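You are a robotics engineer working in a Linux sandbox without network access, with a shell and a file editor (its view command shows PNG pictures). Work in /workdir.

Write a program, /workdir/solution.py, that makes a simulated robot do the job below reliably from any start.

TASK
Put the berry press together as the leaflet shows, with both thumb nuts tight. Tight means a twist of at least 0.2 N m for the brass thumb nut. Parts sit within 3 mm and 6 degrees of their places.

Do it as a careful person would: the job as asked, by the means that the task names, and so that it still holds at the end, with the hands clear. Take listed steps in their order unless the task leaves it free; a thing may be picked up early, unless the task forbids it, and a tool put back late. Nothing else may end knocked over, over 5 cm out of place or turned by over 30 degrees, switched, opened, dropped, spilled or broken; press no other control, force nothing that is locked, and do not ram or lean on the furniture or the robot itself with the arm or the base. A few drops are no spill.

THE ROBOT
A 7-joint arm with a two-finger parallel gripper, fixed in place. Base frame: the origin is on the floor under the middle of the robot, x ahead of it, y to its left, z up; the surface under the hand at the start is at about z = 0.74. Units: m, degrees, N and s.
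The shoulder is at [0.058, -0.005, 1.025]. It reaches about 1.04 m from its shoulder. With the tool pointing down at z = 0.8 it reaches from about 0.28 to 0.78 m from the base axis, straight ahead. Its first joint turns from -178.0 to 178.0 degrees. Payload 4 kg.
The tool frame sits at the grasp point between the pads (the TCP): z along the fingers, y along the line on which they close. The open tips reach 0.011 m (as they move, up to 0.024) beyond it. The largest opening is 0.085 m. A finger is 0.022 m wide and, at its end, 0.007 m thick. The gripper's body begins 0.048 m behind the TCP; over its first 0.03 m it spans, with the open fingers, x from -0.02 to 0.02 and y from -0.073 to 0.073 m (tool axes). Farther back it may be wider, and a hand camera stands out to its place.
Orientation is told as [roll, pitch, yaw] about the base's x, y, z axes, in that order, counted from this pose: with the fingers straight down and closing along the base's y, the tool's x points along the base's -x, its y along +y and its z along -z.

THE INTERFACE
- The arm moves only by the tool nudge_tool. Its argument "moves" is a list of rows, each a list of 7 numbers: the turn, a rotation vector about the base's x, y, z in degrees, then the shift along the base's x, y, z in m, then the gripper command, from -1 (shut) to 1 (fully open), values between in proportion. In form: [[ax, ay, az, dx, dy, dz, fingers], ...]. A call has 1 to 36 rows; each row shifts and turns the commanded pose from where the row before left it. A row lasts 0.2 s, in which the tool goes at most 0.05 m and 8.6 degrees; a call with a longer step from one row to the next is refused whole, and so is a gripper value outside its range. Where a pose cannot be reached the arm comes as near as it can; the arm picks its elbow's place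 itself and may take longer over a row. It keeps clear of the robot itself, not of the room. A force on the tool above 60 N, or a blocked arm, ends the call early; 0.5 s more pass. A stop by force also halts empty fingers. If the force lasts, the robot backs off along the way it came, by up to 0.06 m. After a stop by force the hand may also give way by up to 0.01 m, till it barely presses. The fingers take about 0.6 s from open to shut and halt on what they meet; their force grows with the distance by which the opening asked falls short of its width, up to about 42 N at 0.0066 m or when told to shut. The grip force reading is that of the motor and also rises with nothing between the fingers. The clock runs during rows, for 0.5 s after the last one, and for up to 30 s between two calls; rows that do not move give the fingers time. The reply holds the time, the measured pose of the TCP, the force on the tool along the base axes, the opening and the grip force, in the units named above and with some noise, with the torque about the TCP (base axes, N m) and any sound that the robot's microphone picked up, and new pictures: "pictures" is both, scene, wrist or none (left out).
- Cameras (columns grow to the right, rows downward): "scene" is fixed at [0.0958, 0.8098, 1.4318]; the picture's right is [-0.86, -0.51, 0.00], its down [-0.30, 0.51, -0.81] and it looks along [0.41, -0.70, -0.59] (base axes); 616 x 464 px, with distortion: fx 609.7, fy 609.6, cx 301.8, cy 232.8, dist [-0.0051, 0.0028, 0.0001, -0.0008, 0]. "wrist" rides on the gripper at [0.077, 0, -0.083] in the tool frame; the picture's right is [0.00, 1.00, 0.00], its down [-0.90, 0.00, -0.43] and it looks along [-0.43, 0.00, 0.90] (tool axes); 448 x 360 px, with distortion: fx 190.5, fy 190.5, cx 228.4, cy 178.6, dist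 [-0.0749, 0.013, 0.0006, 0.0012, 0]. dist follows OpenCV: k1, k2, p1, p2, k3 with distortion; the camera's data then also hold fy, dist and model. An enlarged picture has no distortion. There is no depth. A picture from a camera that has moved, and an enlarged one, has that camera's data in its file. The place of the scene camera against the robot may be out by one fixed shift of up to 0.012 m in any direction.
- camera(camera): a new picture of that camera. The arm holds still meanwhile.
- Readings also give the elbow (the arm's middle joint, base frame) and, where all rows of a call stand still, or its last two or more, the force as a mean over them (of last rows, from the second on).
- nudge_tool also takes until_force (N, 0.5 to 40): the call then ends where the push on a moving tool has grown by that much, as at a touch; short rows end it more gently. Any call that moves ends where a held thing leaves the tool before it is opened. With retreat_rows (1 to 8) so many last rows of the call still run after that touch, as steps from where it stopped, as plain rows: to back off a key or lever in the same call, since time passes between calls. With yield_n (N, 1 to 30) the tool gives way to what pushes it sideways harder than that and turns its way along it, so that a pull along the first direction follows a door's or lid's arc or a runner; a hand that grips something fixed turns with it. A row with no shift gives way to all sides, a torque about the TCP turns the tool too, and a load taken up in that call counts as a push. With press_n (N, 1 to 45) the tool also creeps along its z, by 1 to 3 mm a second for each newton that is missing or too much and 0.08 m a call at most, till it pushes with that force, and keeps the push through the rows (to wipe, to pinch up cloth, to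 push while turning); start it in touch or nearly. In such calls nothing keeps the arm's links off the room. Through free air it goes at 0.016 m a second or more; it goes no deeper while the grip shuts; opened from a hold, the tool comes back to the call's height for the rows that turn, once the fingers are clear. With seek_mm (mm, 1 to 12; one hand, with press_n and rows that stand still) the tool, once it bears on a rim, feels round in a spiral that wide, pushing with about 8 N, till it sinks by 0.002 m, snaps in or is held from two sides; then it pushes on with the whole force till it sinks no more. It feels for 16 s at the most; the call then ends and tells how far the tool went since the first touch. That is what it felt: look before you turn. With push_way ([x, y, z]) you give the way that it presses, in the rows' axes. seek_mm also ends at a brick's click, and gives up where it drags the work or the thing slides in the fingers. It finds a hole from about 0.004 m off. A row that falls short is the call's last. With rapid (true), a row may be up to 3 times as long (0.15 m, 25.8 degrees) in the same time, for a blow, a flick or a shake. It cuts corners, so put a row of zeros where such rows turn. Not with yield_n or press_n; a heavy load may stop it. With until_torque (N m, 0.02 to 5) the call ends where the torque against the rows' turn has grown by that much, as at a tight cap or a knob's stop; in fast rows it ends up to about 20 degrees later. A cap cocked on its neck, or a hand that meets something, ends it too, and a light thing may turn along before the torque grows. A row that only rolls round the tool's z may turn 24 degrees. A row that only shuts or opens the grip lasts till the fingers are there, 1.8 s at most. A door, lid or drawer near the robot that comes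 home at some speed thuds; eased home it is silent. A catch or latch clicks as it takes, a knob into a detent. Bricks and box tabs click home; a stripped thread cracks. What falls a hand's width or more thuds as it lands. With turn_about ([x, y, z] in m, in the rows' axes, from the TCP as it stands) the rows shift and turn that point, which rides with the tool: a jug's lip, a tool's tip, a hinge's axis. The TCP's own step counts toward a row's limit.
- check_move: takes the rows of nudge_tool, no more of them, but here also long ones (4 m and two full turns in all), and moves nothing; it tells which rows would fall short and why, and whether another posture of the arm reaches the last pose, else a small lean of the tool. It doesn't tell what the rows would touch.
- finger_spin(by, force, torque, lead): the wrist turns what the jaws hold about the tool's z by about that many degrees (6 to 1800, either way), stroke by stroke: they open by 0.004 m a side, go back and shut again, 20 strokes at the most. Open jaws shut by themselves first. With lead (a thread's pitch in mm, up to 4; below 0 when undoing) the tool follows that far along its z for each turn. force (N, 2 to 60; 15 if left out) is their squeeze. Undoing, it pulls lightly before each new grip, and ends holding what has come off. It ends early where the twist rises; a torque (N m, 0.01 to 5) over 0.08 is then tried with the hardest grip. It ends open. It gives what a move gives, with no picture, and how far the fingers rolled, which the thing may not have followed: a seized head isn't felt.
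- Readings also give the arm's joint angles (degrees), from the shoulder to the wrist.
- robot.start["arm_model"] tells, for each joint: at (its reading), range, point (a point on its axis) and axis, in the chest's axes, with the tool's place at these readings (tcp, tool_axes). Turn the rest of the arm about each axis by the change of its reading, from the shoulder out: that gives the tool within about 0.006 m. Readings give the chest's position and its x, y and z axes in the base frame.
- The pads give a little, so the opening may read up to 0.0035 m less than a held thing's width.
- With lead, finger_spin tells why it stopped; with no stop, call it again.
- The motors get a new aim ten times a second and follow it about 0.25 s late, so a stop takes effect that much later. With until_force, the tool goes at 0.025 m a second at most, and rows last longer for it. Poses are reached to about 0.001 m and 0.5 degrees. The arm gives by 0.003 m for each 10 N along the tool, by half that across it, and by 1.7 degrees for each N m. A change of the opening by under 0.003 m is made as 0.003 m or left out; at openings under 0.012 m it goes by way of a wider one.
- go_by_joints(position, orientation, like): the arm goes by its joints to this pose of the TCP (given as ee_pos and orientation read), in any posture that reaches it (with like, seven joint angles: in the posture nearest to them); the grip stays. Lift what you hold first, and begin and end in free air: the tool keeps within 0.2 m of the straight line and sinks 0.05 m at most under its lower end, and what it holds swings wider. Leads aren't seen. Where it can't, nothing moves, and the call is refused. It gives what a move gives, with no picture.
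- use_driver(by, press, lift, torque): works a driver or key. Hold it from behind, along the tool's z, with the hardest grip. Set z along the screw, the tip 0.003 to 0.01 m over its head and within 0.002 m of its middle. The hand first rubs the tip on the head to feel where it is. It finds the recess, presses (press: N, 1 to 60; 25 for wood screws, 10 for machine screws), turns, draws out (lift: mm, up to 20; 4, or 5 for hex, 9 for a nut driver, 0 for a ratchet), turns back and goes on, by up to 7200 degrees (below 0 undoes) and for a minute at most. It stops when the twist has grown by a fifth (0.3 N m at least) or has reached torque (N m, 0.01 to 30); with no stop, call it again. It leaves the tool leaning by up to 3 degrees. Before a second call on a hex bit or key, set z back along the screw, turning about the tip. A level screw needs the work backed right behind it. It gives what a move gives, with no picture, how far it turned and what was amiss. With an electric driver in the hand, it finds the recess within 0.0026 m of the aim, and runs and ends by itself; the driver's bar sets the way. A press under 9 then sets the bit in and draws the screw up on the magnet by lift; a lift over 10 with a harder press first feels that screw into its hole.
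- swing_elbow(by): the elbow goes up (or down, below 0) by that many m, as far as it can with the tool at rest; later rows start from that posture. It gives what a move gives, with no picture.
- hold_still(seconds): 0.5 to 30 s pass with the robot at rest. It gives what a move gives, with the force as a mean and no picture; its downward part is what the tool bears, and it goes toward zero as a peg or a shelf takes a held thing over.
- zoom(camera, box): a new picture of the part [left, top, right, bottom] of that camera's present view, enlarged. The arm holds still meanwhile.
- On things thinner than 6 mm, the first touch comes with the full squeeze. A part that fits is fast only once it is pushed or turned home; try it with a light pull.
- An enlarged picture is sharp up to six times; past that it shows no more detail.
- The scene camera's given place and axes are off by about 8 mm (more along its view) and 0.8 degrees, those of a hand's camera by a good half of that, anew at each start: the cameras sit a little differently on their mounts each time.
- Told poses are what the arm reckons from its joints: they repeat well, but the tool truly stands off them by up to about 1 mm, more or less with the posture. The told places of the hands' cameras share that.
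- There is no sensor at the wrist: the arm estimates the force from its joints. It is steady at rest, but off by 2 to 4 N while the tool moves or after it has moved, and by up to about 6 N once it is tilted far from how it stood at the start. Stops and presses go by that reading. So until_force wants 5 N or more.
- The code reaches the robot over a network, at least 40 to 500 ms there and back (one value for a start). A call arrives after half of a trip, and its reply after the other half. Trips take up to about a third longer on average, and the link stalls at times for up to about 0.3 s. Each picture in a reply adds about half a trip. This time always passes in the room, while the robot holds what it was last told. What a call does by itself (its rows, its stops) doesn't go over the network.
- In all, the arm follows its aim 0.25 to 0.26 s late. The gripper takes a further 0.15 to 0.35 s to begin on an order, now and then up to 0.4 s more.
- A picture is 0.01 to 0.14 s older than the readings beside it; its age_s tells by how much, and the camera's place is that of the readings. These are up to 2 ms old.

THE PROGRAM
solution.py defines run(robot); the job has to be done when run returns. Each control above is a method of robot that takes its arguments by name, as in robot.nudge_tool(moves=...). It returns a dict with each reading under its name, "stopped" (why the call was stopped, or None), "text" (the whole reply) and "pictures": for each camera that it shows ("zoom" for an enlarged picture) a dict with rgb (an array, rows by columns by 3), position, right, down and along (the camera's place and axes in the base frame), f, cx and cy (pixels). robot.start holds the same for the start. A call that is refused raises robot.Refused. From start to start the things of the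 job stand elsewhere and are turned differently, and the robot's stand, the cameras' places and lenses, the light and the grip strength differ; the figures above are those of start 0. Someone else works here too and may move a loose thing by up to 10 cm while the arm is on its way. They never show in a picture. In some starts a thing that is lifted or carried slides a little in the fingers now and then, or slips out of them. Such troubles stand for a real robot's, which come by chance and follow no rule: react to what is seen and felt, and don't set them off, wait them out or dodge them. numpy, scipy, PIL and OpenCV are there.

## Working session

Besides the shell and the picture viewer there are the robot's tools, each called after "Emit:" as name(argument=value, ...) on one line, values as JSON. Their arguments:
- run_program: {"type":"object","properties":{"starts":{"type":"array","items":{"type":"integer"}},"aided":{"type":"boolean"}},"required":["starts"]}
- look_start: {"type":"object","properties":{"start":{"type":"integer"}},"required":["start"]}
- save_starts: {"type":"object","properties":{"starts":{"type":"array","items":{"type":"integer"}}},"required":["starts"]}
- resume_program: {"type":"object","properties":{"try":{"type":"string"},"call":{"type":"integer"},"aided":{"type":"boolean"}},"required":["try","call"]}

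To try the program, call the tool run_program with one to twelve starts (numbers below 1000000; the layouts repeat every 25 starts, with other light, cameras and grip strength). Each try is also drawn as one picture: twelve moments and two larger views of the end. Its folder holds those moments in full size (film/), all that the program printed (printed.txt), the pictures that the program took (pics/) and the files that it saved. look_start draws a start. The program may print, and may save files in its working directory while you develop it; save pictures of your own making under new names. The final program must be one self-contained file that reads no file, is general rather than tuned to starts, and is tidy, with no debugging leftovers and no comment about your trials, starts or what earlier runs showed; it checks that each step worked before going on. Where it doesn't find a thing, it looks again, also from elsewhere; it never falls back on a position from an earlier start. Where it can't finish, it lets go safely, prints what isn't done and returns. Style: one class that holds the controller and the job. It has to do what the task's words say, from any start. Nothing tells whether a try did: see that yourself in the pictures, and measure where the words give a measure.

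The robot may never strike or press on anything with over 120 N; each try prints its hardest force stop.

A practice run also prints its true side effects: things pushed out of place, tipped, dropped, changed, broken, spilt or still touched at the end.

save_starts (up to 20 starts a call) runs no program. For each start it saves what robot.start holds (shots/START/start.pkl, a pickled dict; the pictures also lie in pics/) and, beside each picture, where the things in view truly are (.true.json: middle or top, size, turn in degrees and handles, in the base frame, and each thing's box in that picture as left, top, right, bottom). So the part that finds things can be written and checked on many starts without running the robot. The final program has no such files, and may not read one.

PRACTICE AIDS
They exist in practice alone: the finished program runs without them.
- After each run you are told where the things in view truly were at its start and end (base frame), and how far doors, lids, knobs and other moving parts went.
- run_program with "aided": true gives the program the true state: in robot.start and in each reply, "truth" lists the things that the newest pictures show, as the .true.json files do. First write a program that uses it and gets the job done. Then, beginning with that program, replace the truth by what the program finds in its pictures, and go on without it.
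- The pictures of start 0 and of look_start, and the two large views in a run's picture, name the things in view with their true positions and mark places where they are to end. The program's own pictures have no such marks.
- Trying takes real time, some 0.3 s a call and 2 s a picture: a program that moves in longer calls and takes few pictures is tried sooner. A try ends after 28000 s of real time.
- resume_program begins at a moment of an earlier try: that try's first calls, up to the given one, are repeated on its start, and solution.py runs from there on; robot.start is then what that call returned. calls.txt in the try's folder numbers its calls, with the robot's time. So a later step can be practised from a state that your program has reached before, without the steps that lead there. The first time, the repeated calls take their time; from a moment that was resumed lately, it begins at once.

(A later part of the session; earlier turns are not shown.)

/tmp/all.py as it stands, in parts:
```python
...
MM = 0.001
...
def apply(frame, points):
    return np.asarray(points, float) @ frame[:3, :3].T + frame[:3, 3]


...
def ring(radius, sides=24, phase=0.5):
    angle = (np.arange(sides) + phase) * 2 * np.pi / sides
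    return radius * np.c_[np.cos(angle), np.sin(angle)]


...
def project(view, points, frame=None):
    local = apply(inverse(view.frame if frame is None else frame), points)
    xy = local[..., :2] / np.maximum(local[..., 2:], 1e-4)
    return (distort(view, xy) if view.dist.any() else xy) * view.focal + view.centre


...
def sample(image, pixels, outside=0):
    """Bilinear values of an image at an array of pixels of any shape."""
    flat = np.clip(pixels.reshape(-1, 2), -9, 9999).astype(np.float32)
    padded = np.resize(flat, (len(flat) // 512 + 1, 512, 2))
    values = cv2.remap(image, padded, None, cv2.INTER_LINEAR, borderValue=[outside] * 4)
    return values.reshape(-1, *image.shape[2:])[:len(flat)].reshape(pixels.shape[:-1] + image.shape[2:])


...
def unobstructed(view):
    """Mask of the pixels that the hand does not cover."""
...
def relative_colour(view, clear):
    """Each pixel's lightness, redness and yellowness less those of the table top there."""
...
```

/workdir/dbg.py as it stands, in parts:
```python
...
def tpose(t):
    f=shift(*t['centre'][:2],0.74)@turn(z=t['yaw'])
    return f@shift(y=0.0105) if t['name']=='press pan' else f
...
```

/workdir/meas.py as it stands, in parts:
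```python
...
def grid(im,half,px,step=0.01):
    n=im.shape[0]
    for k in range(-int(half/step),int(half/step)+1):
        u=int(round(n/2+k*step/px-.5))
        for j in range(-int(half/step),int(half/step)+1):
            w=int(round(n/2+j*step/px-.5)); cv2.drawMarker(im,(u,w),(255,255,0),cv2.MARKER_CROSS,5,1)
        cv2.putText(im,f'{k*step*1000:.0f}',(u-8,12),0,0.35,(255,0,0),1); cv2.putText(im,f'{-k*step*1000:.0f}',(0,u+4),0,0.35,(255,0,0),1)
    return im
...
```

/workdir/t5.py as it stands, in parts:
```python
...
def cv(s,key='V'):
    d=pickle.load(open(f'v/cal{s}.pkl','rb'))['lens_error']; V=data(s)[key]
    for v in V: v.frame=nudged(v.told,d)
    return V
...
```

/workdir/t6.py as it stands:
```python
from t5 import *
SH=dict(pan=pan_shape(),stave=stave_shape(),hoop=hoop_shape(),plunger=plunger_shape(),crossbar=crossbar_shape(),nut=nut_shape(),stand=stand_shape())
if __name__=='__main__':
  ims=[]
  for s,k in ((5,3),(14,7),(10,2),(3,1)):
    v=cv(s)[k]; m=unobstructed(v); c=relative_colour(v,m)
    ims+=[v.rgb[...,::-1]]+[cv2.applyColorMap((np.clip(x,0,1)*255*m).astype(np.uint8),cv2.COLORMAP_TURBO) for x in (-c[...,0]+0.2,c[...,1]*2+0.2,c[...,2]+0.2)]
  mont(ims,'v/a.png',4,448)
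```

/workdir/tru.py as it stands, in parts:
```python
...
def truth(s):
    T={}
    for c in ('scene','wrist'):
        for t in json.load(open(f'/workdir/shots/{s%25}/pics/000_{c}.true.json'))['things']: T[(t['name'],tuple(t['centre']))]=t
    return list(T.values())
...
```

View /workdir/v/a.png

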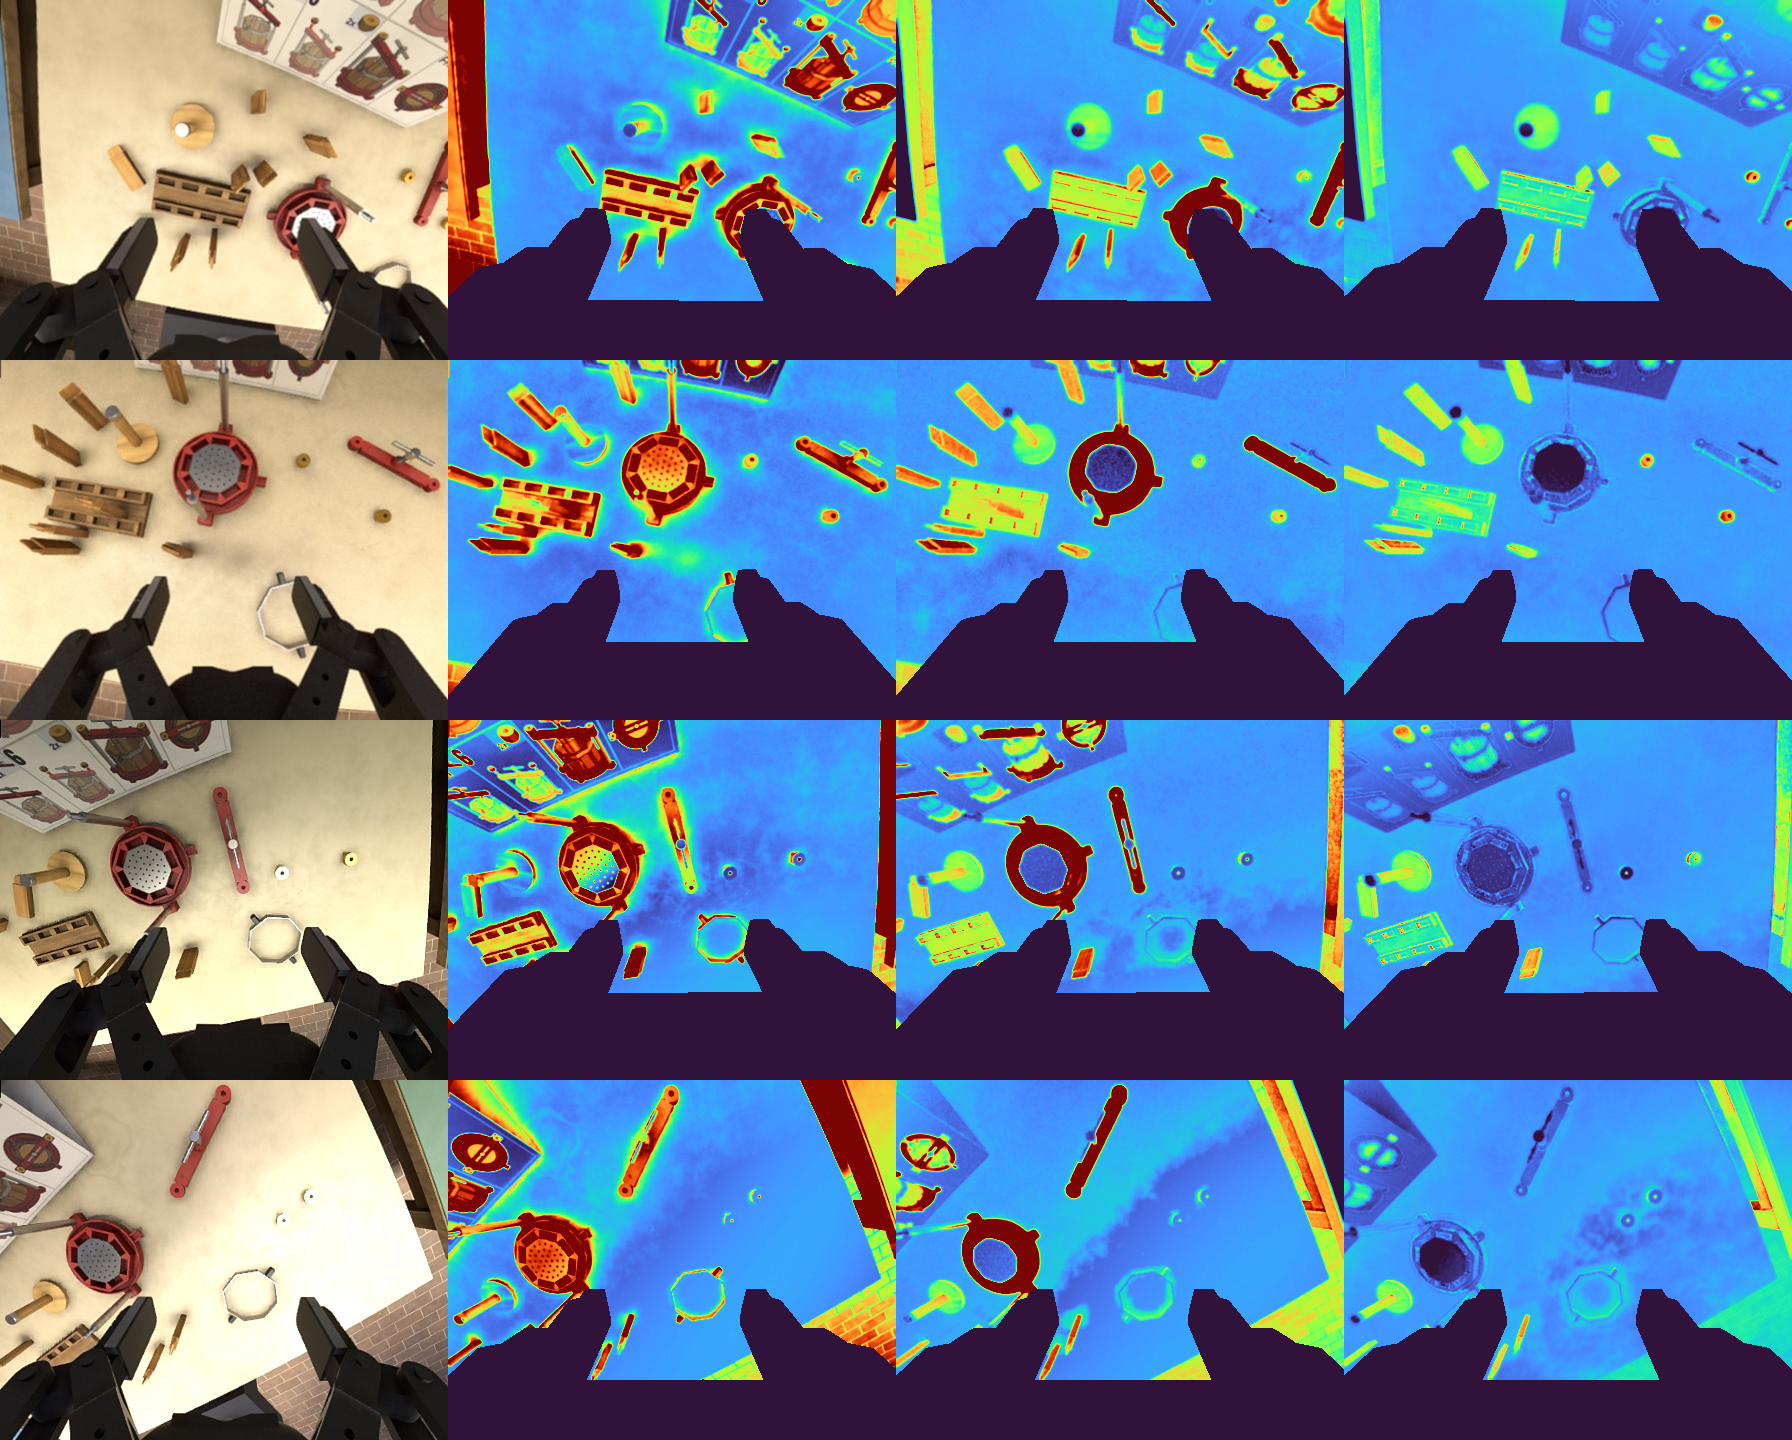

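```bash
cd /workdir && cat > t7.py <<'E'
from t6 import *
P=dict(stave=[[x,0,z] for x in(-8,8) for z in (20,40,60)],plunger=[[*p,11] for p in ring(32,8)],crossbar=[[x,0,13] for x in(-70,-60,60,70)],nut=[[*p,14] for p in ring(9,6)],stand=[[x,y,15] for x in (-80,-40,0,40,80) for y in (-35,0,35)],pan=[[*p,30] for p in ring(68,12)],hoop=[[*p,8] for p in ring(58,8,0)])
R={k:[] for k in list(P)+['lying','lug','near']}
for s in STARTS:
    V=cv(s); T=truth(s)
    for v in V:
        m=unobstructed(v); c=relative_colour(v,m); m=m.astype(np.float32)
        def add(k,pts):
            px=project(v,pts); ok=sample(m,px)>0.99; R[k]+=list(sample(c,px)[ok])
        for t in T:
            k=[k for k in P if t['name'].endswith(k)]
            if not k: continue
            k=k[0]
            if t['tilt']>5: add('lying',np.array([t['centre']])+[0,0,0.005]); continue
            add(k,apply(tpose(t),np.array(P[k])*MM))
            if k=='hoop': add('lug',apply(tpose(t),np.array([[0,72,12],[0,-72,12]])*MM)); add('near',apply(tpose(t),np.c_[ring(40,8),np.zeros(8)]*MM))
np.set_printoptions(linewidth=200,suppress=True)
for k,x in R.items(): print(k,len(x),*[np.percentile(np.array(x)[:,i],[3,15,50,85,97]).round(2) for i in range(3)])
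import matplotlib; matplotlib.use('Agg'); import matplotlib.pyplot as pl
f,a=pl.subplots(1,2,figsize=(15,6))
for k in ('stave','stand','plunger','nut','lying','pan'):
    x=np.array(R[k])[::max(1,len(R[k])//500)]; a[0].plot(x[:,1],x[:,2],'.',ms=3,label=k); a[1].plot(x[:,0],x[:,2],'.',ms=3)
a[0].legend(); a[0].grid(); a[1].grid(); f.savefig('v/a.png',dpi=90)
E
python3 t7.py
```

```text
stave 3470 [-1.17 -0.92 -0.64 -0.44 -0.33] [0.2  0.23 0.26 0.3  0.36] [0.26 0.31 0.36 0.44 0.53]
plunger 796 [-0.43 -0.18 -0.02  0.05  0.08] [0.07 0.11 0.12 0.14 0.22] [0.16 0.23 0.25 0.28 0.37]
crossbar 334 [-0.64 -0.6  -0.55 -0.48 -0.36] [0.17 0.6  0.73 0.78 0.84] [-0.12 -0.1  -0.07 -0.05 -0.02]
nut 1054 [-0.66 -0.56 -0.36  0.08  0.16] [-0.08 -0.03  0.15  0.18  0.23] [-0.16  0.19  0.48  0.56  0.64]
stand 618 [-1.32 -0.93 -0.51 -0.39 -0.29] [0.13 0.14 0.16 0.18 0.23] [0.11 0.14 0.17 0.21 0.35]
pan 1306 [-1.73 -1.42 -0.88 -0.59 -0.44] [0.11 0.55 0.79 1.06 1.19] [-0.13 -0.11 -0.07  0.04  0.1 ]
hoop 614 [-0.74 -0.6  -0.45 -0.19 -0.05] [-0.04 -0.02  0.01  0.04  0.09] [-0.14 -0.1  -0.01  0.05  0.09]
lying 41 [-0.48 -0.28 -0.09 -0.06 -0.04] [0.17 0.18 0.19 0.2  0.26] [0.26 0.28 0.3  0.31 0.39]
lug 153 [-1.14 -1.04 -0.89 -0.71 -0.61] [-0.05 -0.04 -0.01  0.02  0.06] [-0.17 -0.16 -0.13 -0.09 -0.05]
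near 627 [-0.13 -0.1  -0.06 -0.02  0.  ] [-0.01  0.    0.01  0.02  0.03] [-0.02 -0.01  0.    0.02  0.04]Traceback (most recent call last):
  File "/workdir/t7.py", line 19, in <module>
    import matplotlib; matplotlib.use('Agg'); import matplotlib.pyplot as pl
    ^^^^^^^^^^^^^^^^^
ModuleNotFoundError: No module named 'matplotlib'
```

```bash
cd /workdir && ls -la . src && cat src/a_geom.py
```

```text
.:
total 180
drwxr-xr-x  8 agent agent  4096 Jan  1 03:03 .
drwxr-xr-x 22 root  root   4096 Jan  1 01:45 ..
-rw-r--r--  1 agent agent  1734 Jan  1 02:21 cal0.py
-rw-r--r--  1 agent agent  1170 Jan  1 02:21 cal1.py
-rw-r--r--  1 agent agent   216 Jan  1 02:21 d4.npy
-rw-r--r--  1 agent agent  2754 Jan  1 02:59 dbg.py
-rw-r--r--  1 agent agent  1406 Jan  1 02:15 e1.py
-rw-r--r--  1 agent agent  2270 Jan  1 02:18 e2.py
-rw-r--r--  1 agent agent  1451 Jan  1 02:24 e3.py
-rw-r--r--  1 agent agent  1985 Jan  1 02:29 e4.py
-rw-r--r--  1 agent agent  1536 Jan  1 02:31 e5.py
-rw-r--r--  1 agent agent   694 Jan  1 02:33 e6.py
-rw-r--r--  1 agent agent   964 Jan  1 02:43 e7.py
-rw-r--r--  1 agent agent   703 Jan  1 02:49 e8.py
-rw-r--r--  1 agent agent   513 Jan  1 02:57 e9.py
-rw-r--r--  1 agent agent  3198 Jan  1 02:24 m2.py
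-rw-r--r--  1 agent agent  2177 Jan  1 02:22 meas.py
-rw-r--r--  1 agent agent   779 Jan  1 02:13 mont.py
-rw-r--r--  1 agent agent  9700 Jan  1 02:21 obs.pkl
drwxr-xr-x  2 agent agent  4096 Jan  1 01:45 pics
drwxr-xr-x 29 agent agent  4096 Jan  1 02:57 runs
drwxr-xr-x 22 agent agent  4096 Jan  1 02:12 shots
-rw-r--r--  1 agent agent   255 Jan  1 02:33 showlog.py
-rw-r--r--  1 agent agent 20859 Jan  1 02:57 solution.py
drwxr-xr-x  2 agent agent  4096 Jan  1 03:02 src
drwxr-xr-x  3 agent agent  4096 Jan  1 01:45 start0
-rw-r--r--  1 agent agent   324 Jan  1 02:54 t1.py
-rw-r--r--  1 agent agent   181 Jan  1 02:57 t2.py
-rw-r--r--  1 agent agent  1321 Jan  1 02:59 t3.py
-rw-r--r--  1 agent agent  3305 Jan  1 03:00 t4.py
-rw-r--r--  1 agent agent  1553 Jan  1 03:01 t5.py
-rw-r--r--  1 agent agent   488 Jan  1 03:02 t6.py
-rw-r--r--  1 agent agent  1552 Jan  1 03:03 t7.py
-rw-r--r--  1 agent agent   686 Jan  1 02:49 tru.py
drwxr-xr-x  2 agent agent  4096 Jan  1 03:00 v
-rw-r--r--  1 agent agent  4762 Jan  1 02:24 xlib.py

src:
total 48
drwxr-xr-x 2 agent agent  4096 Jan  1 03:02 .
drwxr-xr-x 8 agent agent  4096 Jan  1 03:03 ..
-rw-r--r-- 1 agent agent  5977 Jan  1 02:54 a_geom.py
-rw-r--r-- 1 agent agent  5026 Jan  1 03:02 b_parts.py
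-rw-r--r-- 1 agent agent 10580 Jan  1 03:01 c_vision.py
-rw-r--r-- 1 agent agent  1909 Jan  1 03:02 d_search.py
-rw-r--r-- 1 agent agent  6905 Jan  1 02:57 e_arm.py
import functools
import itertools
from types import SimpleNamespace as Record

import cv2
import numpy as np
from scipy import ndimage
from scipy.optimize import least_squares
from scipy.spatial.transform import Rotation

MM = 0.001
UP = np.array([0.0, 0.0, 1.0])
TOOL_DOWN = np.diag([-1.0, 1.0, -1.0])


# ---------------------------------------------------------------- poses (4 x 4 matrices)

def rot(vector):
    """Rotation matrix of a rotation vector in radians."""
    return cv2.Rodrigues(np.array(vector, float))[0]


def rotvec(matrix):
    return Rotation.from_matrix(matrix).as_rotvec()


def pose(position=(0, 0, 0), axes=None):
    out = np.eye(4)
    out[:3, 3] = position
    if axes is not None:
        out[:3, :3] = axes
    return out


def shift(x=0.0, y=0.0, z=0.0):
    return pose((x, y, z))


def turn(x=0.0, y=0.0, z=0.0):
    """Pose that turns by a rotation vector in degrees."""
    return pose(axes=rot(np.radians([x, y, z])))


def inverse(frame):
    return pose(-frame[:3, :3].T @ frame[:3, 3], frame[:3, :3].T)


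def apply(frame, points):
    return np.asarray(points, float) @ frame[:3, :3].T + frame[:3, 3]


def nudged(frame, step):
    """The frame moved by six numbers (m, radians) along and about its own axes."""
    return frame @ pose(step[:3], rot(step[3:]))


def heading(vector):
    return np.degrees(np.arctan2(vector[1], vector[0]))


def wrap(angle, period=360.0):
    return (angle + period / 2) % period - period / 2


def lean(frame):
    """Angle in degrees between the frame's z and the vertical."""
    return np.degrees(np.arccos(np.clip(frame[2, 2], -1, 1)))


def apart(a, b):
    """Distance (m) and angle (degrees) between two poses."""
    return (np.linalg.norm(a[:3, 3] - b[:3, 3]),
            np.degrees(np.linalg.norm(rotvec(a[:3, :3].T @ b[:3, :3]))))


def between(a, b, part):
    return pose(a[:3, 3] + part * (b[:3, 3] - a[:3, 3]),
                rot(part * rotvec(b[:3, :3] @ a[:3, :3].T)) @ a[:3, :3])


def unit(vectors):
    return vectors / (np.linalg.norm(vectors, axis=-1, keepdims=True) + 1e-12)


# ---------------------------------------------------------------- shapes (built in mm, kept in m)

def ring(radius, sides=24, phase=0.5):
    angle = (np.arange(sides) + phase) * 2 * np.pi / sides
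    return radius * np.c_[np.cos(angle), np.sin(angle)]


def octagon(apothem):
    return ring(apothem / np.cos(np.pi / 8), 8)


def rectangle(length, width):
    return np.array([[1, 1], [-1, 1], [-1, -1], [1, -1]]) * [length / 2, width / 2]


def prism(outline, low, high, top=None, at=None, drawn="bst"):
    """Convex solid between two outlines; drawn names its visible edges: bottom, sides, top."""
    n = len(outline)
    corners = np.r_[np.c_[outline, np.full(n, low)],
                    np.c_[outline if top is None else top, np.full(n, high)]] * MM
    at = np.eye(4) if at is None else at
    corners = apply(at, corners)
    i = np.arange(n)
    j = (i + 1) % n
    side = unit(np.cross(corners[j] - corners[i], corners[i + n] - corners[i]))
    normals = np.r_[side, [-at[:3, 2], at[:3, 2]]]
    offsets = (normals * corners[np.r_[i, 0, n]]).sum(1)
    kinds = {"b": (i, j, i, i * 0 + n), "s": (i, i + n, (i - 1) % n, i),
             "t": (i + n, j + n, i, i * 0 + n + 1)}
    edges = [np.stack([corners[a], corners[b], normals[c], normals[d]], 1)
             for a, b, c, d in (kinds[kind] for kind in drawn)]
    return Record(corners=corners, planes=np.c_[normals, offsets],
                  edges=np.concatenate(edges) if edges else np.zeros((0, 4, 3)))


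def marking(outline, height, at=None, closed=True):
    """A line on an upper face, such as the rim of a hole."""
    at = np.eye(4) if at is None else at
    points = apply(at, np.c_[outline, np.full(len(outline), height)] * MM)
    up = np.tile(at[:3, 2], (len(points), 1))
    edges = np.stack([points, np.roll(points, -1, 0), up, up], 1)
    return Record(corners=points, planes=None, edges=edges if closed else edges[:-1])


def shape(parts):
    """Joins solids and markings into one thing that can be drawn, hide others and be hit."""
    solids = [part for part in parts if part.planes is not None]
    edges = np.concatenate([part.edges for part in parts])
    fold = (edges[:, 2] * edges[:, 3]).sum(1)
    corners = np.concatenate([part.corners for part in parts])
    middle = (corners.min(0) + corners.max(0)) / 2
    return Record(solids=solids, edges=edges, crease=(fold < 0.87) | (fold > 0.99999),
                  planes=np.concatenate([solid.planes for solid in solids]),
                  first=np.cumsum([0] + [len(solid.planes) for solid in solids[:-1]]),
                  corners=corners, middle=middle,
                  radius=np.linalg.norm(corners - middle, axis=1).max())


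def hidden(eye, points, body, frame, margin=0.15 * MM):
    """Which points the body at that frame hides from the eye; a margin below 0 swells the body."""
    back = inverse(frame)
    eye, rays = apply(back, eye), apply(back, points) - apply(back, eye)
    nearest = np.clip(rays @ (body.middle - eye) / (rays ** 2).sum(1), 0, 1)
    near = np.linalg.norm(eye + rays * nearest[:, None] - body.middle, axis=1) < body.radius + 0.005
    out = np.zeros(len(points), bool)
    if near.any():
        speed = rays[near] @ body.planes[:, :3].T
        speed[np.abs(speed) < 1e-12] = 1e-12
        when = (body.planes[:, 3] - margin - body.planes[:, :3] @ eye) / speed
        enters = np.maximum.reduceat(np.where(speed < 0, when, 0), body.first, axis=1)
        leaves = np.minimum.reduceat(np.where(speed > 0, when, 1), body.first, axis=1)
        out[near] = (np.maximum(enters, 0) < np.minimum(leaves, 1)).any(1)
    return out


def distance_to(points, body, frame):
    """A lower bound of each point's distance from the body; below 0 inside it."""
    local = apply(inverse(frame), points)
    gaps = local @ body.planes[:, :3].T - body.planes[:, 3]
    return np.maximum.reduceat(gaps, body.first, axis=1).min(1)
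```

```bash
cd /workdir && cat src/b_parts.py src/c_vision.py
```

```text
# ---------------------------------------------------------------- the hand, in the tool frame

LENS = pose([0.077, 0.0, -0.083],
            np.array([[0, 1, 0], [-0.9021, 0, -0.4316], [-0.4316, 0, 0.9021]]).T)
FULL_OPENING = 0.085
TABLE_HEIGHT = 0.74
TABLE_DOUBT = 0.001
REACH_RESERVE = 0.005
ROD = 0.092
LEAFLET_FACE = turn(x=62)


def tip_length(opening):
    """How far the finger tips reach beyond the TCP at this opening."""
    return np.sqrt(0.0575 ** 2 - (opening / 2 - 0.0057) ** 2) - 0.033


@functools.lru_cache(maxsize=None)
def hand_shape(millimetres, whole=True):
    """The hand at an opening: all of it, or only what its own camera can see."""
    half, tip = millimetres / 2, tip_length(millimetres * MM) / MM
    parts = [prism(ring(41, 12), -150, -85), prism(rectangle(44, 76), -100, -48)]
    if whole:
        parts += [prism(ring(48, 12), -330, -150), prism(rectangle(24, 38) - [50, 0], -128, -72),
                  prism(rectangle(62, 40) + [70, 0], -122, -72),
                  prism(rectangle(55, 96) + [57, 0], -185, -125)]
    pad = rectangle(7.5, 38) + [half + 3.75, tip - 19]
    back = np.array([[half + 7, tip - 5], [half + 7, tip - 46], [half + 15, tip - 46], [half + 13.5, tip - 8]])
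    inner = np.array([[half, tip - 38], [3, -80], [25, -85], [half + 18, tip - 46], [half + 14, tip - 38]])
    outer = np.array([[half + 14, tip - 38], [25, -98], [min(half + 52, 70), -98],
                      [min(half + 54, 73), -72], [half + 32, tip - 44]])
    for side in (90, -90):
        at = turn(z=side) @ turn(x=90)
        parts += [prism(pad, -11, 11, at=at), prism(back, -9, 9, at=at),
                  prism(inner, -19.5, 19.5, at=at), prism(outer, -14, 14, at=at)]
    return shape(parts)


# ---------------------------------------------------------------- the things, each standing on z = 0

def pan_shape():
    """x runs through the rods. The spout may be on either side, so it is there twice, undrawn."""
    parts = [prism(ring(82, 48), 0, 25, drawn="st"), marking(ring(78.9, 48), 25),
             prism(octagon(65), 25, 38, drawn="st"), marking(octagon(44.6), 38)]
    holes = np.concatenate([[[0, 0]]] + [ring(12 * k, 6 * k, 0) for k in (1, 2, 3)])
    parts += [marking(ring(1.9, 10) + hole, 38) for hole in holes]
    pocket = np.array([[47, 17.2], [61.3, 17.2], [61.3, -17.2], [47, -17.2]])
    parts += [marking(pocket, 38, turn(z=angle), closed=False) for angle in range(0, 360, 45)]
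    for side in (0, 180):
        at = turn(z=side) @ shift(ROD)
        parts += [prism(rectangle(25.4, 28), 0, 19.5, at=at), prism(ring(7), 19.5, 145.7, at=at),
                  prism(ring(4), 145.7, 166, at=at, drawn="s"),
                  prism(ring(4), 166, 168.8, ring(2.6), at=at, drawn="st"),
                  prism(rectangle(22, 22) + [0, 90], 0, 22, at=turn(z=side), drawn="")]
    return shape(parts)


def stave_shape():
    body, tongue = rectangle(34, 14), rectangle(32, 6)
    return shape([prism(rectangle(32, 12), 0, 2, body, drawn="b"), prism(body, 2, 82),
                  prism(tongue, 82, 94, drawn="bs"), prism(tongue, 94, 100, rectangle(28, 2), drawn="st")])


def hoop_shape():
    """The lugs lie on y."""
    outer, inner = octagon(59.5), octagon(56.9)
    parts = [prism(np.array([outer[k - 1], outer[k], inner[k], inner[k - 1]]), 0, 16, drawn="")
             for k in range(8)]
    parts += [marking(edge, height) for edge in (outer, inner) for height in (0, 16)]
    lug = np.array([[6, 1.7], [6, 14.3], [4.3, 16], [-4.3, 16], [-6, 14.3], [-6, 1.7], [-4.3, 0], [4.3, 0]])
    return shape(parts + [prism(lug, 59.5, 81.5, at=turn(z=side) @ turn(x=90)) for side in (0, 180)])


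def plunger_shape():
    return shape([prism(ring(43.6, 48), 0, 11.6), prism(ring(11), 11.6, 92, drawn="bs"),
                  prism(ring(11.4), 92, 100.8)])


def crossbar_shape():
    parts = [prism(rectangle(157.6, 25), 0, 13.6), prism(ring(12), 13.6, 22),
             prism(ring(6), 22, 44, drawn="s"), prism(ring(9), 44, 58),
             prism(ring(4, 12), -43.3, 43.3, at=shift(z=0.052) @ turn(y=90))]
    for side in (-1, 1):
        at = shift(side * ROD)
        parts += [prism(ring(13.95), 0, 14, at=at), marking(ring(4.45), 14, at)]
    return shape(parts)


def nut_shape():
    return shape([prism(ring(13.5), 3.5, 14.5), marking(ring(4.3), 14.5),
                  prism(ring(10.8), 0, 3.5, drawn="bs"), marking(ring(4.3), 0, turn(x=180))])


def stand_shape():
    parts = [prism(rectangle(208, 88), 0, 12, drawn="t")]
    for y in (-30, 30):
        parts.append(prism(rectangle(199, 25.5) + [0, y], 12, 24.5))
        parts += [marking(rectangle(35.5, 15.5) + [x, y], 24.5) for x in (-75, -25, 25, 75)]
    return shape(parts)


def leaflet_shape():
    """A board that leans back towards y from its lower edge, and the prop behind it."""
    prop = np.array([[8, 0], [195, 0], [142, 255]])
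    return shape([prism(rectangle(421, 297) + [0, 148.5], -2, 0, at=LEAFLET_FACE),
                  prism(prop, -205, 205, at=turn(z=90) @ turn(x=90), drawn="")])

# ---------------------------------------------------------------- pictures

def make_view(picture):
    """A picture with its camera; told is the camera's pose as reported, frame as corrected."""
    u, _, vt = np.linalg.svd(np.array([picture["right"], picture["down"], picture["along"]]).T)
    told = pose(picture["position"], u @ vt)
    return Record(told=told, frame=told, rgb=np.asarray(picture["rgb"]), slopes=None, tool=None,
                  opening=None, focal=np.array([picture["f"], picture.get("fy", picture["f"])]),
                  centre=np.array([picture["cx"], picture["cy"]]),
                  dist=np.array(picture.get("dist", [0.0] * 5), float))


def distort(view, xy):
    k1, k2, p1, p2, k3 = view.dist
    x, y = xy[..., 0], xy[..., 1]
    r2 = np.minimum(x * x + y * y, 4.0)
    gain = 1 + r2 * (k1 + r2 * (k2 + r2 * k3))
    return np.stack([x * gain + 2 * p1 * x * y + p2 * (r2 + 2 * x * x),
                     y * gain + 2 * p2 * x * y + p1 * (r2 + 2 * y * y)], -1)


def project(view, points, frame=None):
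    local = apply(inverse(view.frame if frame is None else frame), points)
    xy = local[..., :2] / np.maximum(local[..., 2:], 1e-4)
    return (distort(view, xy) if view.dist.any() else xy) * view.focal + view.centre


def unproject(view, pixels, height):
    """Where the rays of these pixels meet a level plane."""
    seen = (np.asarray(pixels, float) - view.centre) / view.focal
    xy = seen.copy()
    for _ in range(8):
        xy += seen - distort(view, xy)
    rays = np.concatenate([xy, np.ones_like(xy[..., :1])], -1) @ view.frame[:3, :3].T
    return view.frame[:3, 3] + rays * (height - view.frame[2, 3]) / np.minimum(rays[..., 2:], -1e-6)


def within(view, pixels, border=2.0):
    rows, columns = view.rgb.shape[:2]
    return ((pixels[..., 0] > border) & (pixels[..., 0] < columns - 1 - border)
            & (pixels[..., 1] > border) & (pixels[..., 1] < rows - 1 - border))


def sample(image, pixels, outside=0):
    """Bilinear values of an image at an array of pixels of any shape."""
    flat = np.clip(pixels.reshape(-1, 2), -9, 9999).astype(np.float32)
    padded = np.resize(flat, (len(flat) // 512 + 1, 512, 2))
    values = cv2.remap(image, padded, None, cv2.INTER_LINEAR, borderValue=[outside] * 4)
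    return values.reshape(-1, *image.shape[2:])[:len(flat)].reshape(pixels.shape[:-1] + image.shape[2:])


def edge_strength(view, pixels, normals):
    """Relative contrast across a line through each pixel, less that along it."""
    if view.slopes is None:
        image = cv2.GaussianBlur(view.rgb.astype(np.float32), (0, 0), 0.7)
        level = cv2.GaussianBlur(image.mean(2), (0, 0), 6)[..., None] + 40
        view.slopes = [cv2.Scharr(image, -1, dx, 1 - dx) / 32 / level for dx in (1, 0)]
    gx, gy = (sample(slope, pixels) for slope in view.slopes)
    nx, ny = normals[..., :1], normals[..., 1:]
    return np.linalg.norm(gx * nx + gy * ny, axis=-1) - 0.7 * np.linalg.norm(gx * ny - gy * nx, axis=-1)


def outline(view, body, frame, others=(), spacing=4.0):
    """Points along those edges of the body that the view shows, with their normals in the picture."""
    eye = view.frame[:3, 3]
    start, end, left, right = np.moveaxis(body.edges, 1, 0)
    sight = apply(inverse(frame), eye) - (start + end) / 2
    a, b = (unit(sight) * left).sum(1), (unit(sight) * right).sum(1)
    shown = np.flatnonzero((a * b < 0) | ((a > 0) & (b > 0) & body.crease))
    span = project(view, apply(frame, end[shown])) - project(view, apply(frame, start[shown]))
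    length = np.minimum(np.linalg.norm(span, axis=1), 1500)
    total = np.cumsum(length)
    marks = np.arange(spacing / 2, total[-1] if len(total) else 0, spacing)
    k = np.searchsorted(total, marks)
    edge, part = shown[k], 1 - (total[k] - marks) / length[k]
    local = start[edge] + part[:, None] * (end[edge] - start[edge])
    points = apply(frame, local)
    pixels = project(view, points)
    keep = within(view, pixels, 3)
    blockers = [(body, frame, 0.1 * MM)] + [(other, at, -0.7 * MM) for other, at in others]
    if view.tool is not None:
        blockers.append((hand_shape(view.opening, False), view.tool, 0.0))
    for other, at, margin in blockers:
        keep[keep] = ~hidden(eye, points[keep], other, at, margin)
    normals = unit(span[k])[:, ::-1] * [1, -1]
    return Record(view=view, local=local[keep], pixels=pixels[keep], normals=normals[keep],
                  edge=edge[keep], part=part[keep], rim=(a * b < 0)[edge[keep]])


def find_edges(line, reach):
    """Adds the picture's best edges within reach (pixels) across each outline point."""
    step = 0.5 if reach <= 8 else 1.0
    offsets = np.arange(-reach - step, reach + 1.5 * step, step)
    normals = line.normals[:, None]
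    across = line.pixels[:, None] + offsets[:, None] * normals
    along = 1.2 * normals[..., ::-1] * [1, -1]
    strength = sum(edge_strength(line.view, across + k * along, normals) for k in (-1, 0, 1)) / 3
    before, here, after = strength[:, :-2], strength[:, 1:-1], strength[:, 2:]
    peaks = np.where((here > before) & (here >= after), np.maximum(here - 0.008, 0), 0)
    places = offsets[1:-1] + step * np.clip(
        0.5 * (after - before) / np.maximum(2 * here - before - after, 1e-9), -1, 1)
    best = np.argsort(-peaks, axis=1)[:, :6]
    peaks = np.take_along_axis(peaks, best, 1)
    line.found, line.trust = np.take_along_axis(places, best, 1), peaks / (peaks + 0.03)
    return line


def match(line, moved, width):
    """Weight of each outline point and the edge it is drawn to, once it has moved so far across."""
    liking = line.trust * np.exp(-0.5 * ((line.found - moved[:, None]) / np.reshape(width, (-1, 1))) ** 2)
    total = liking.sum(1)
    return total / (total + 0.25), (liking * line.found).sum(1) / (total + 1e-9)


def across(line, frame, camera=None):
    """How far each outline point moves across the outline when the body takes this frame."""
    return ((project(line.view, apply(frame, line.local), camera) - line.pixels) * line.normals).sum(1)


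def spread(x, y, z, about_x, about_y, about_z):
    """How uncertain a pose is, given in mm and degrees."""
    return np.r_[np.array([x, y, z]) * MM, np.radians([about_x, about_y, about_z])]


def best_guesses(edges, slopes, reach):
    """The few steps, out of many drawn from the prior, that put the outline nearest to edges."""
    steps = np.random.default_rng(0).normal(size=(4000, 6)) * 1.1
    steps[0] = 0
    bins = np.linspace(-1, 1, 61)
    few = slice(None, None, len(slopes) // 300 + 1)
    gaps = edges.found[few, None] / reach[few, None, None] - bins[:, None]
    liking = (edges.trust[few, None] * np.exp(-0.5 * (gaps / 0.07) ** 2)).max(2)
    index = np.round((slopes[few] @ steps.T / reach[few, None] + 1) * 30).astype(int)
    total = np.take_along_axis(liking, np.clip(index, 0, 60), 1).mean(0)
    return steps[np.argsort(0.004 * (steps ** 2).sum(1) - total)[:8]]


def fit(views, body, frame, doubt, others=(), about=None):
    """Moves the body until its outline lies on the pictures' edges.

    doubt is the spread of its pose along and about the axes of about (default: upright, in its
    middle). The result's score is the share of the outline that found an edge.
    """
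    about = shift(*apply(frame, body.middle)) if about is None else about
    held = inverse(about) @ frame
    state, score, lines = np.zeros(6), 0.0, []
    for first in (True, False, False):
        at = nudged(about, state * doubt) @ held
        lines = [line for line in (outline(view, body, at, others) for view in views) if len(line.local)]
        if sum(len(line.local) for line in lines) < 12:
            return Record(frame=at, score=0.0, lines=[])
        slopes, reach, sharp = [], [], []
        for line in lines:
            slope = np.stack([across(line, nudged(about, (state + step) * doubt) @ held) * 100
                              for step in np.eye(6) / 100], 1)
            scale = line.view.focal[0] / np.linalg.norm(line.view.frame[:3, 3] - apply(at, body.middle))
            width = max(0.6, 0.25 * MM * scale)
            wide = np.clip(2.5 * np.linalg.norm(slope, axis=1).max(), 4 * width, 70) if first else 4 * width
            find_edges(line, wide)
            slopes.append(slope)
            reach.append(np.full(len(slope), wide))
            sharp.append(np.full(len(slope), width))
        slopes, reach, sharp = np.concatenate(slopes), np.concatenate(reach), np.concatenate(sharp)
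        edges = Record(found=np.concatenate([line.found for line in lines]),
                       trust=np.concatenate([line.trust for line in lines]))
        results = []
        for step in best_guesses(edges, slopes, reach) if first else [np.zeros(6)]:
            for width in np.geomspace(np.maximum(reach / 9, 1.5 * sharp), sharp, 7):
                weight, target = match(edges, slopes @ step, width)
                pull = slopes.T * weight / width ** 2 / max(4, len(weight) / 40)
                step = np.linalg.solve(pull @ slopes + np.eye(6), pull @ target - state)
            results.append((weight.mean() - 0.004 * (state + step) @ (state + step), weight.mean(), step))
        _, score, step = max(results, key=lambda result: result[0])
        state = state + step
    return Record(frame=nudged(about, state * doubt) @ held, score=score, lines=lines)


def calibrate(views, body, frame):
    """The wrist camera's mounting error and the body's frame, from views of it from many sides."""
    lines = []
    for view in views:
        found = fit([view], body, frame, spread(5, 5, 3, 0.5, 0.5, 2))
        if found.score > 0.4 and len(found.lines[0].local) > 60:
            line = found.lines[0]
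            line.weight, line.target = match(line, across(line, found.frame), 0.7)
            lines.append(line)

    def placed(state):
        return shift(*state[6:9]) @ frame @ turn(z=np.degrees(state[9]))

    def misfit(state):
        wobble = state[10:].reshape(-1, 3)
        errors = [(across(line, shift(*own) @ placed(state), nudged(line.view.told, state[:6])) - line.target)
                  * np.sqrt(line.weight / line.weight.sum() * 100) for line, own in zip(lines, wobble)]
        return np.concatenate(errors + [state[:6] / spread(4, 4, 4, 0.5, 0.5, 0.5), wobble.ravel() / (0.3 * MM),
                                        [(placed(state)[2, 3] - TABLE_HEIGHT) / TABLE_DOUBT]])

    state = least_squares(misfit, np.zeros(10 + 3 * len(lines)), x_scale=1e-3).x
    return Record(lens_error=state[:6], frame=placed(state), count=len(lines), wobble=state[10:].reshape(-1, 3))
```

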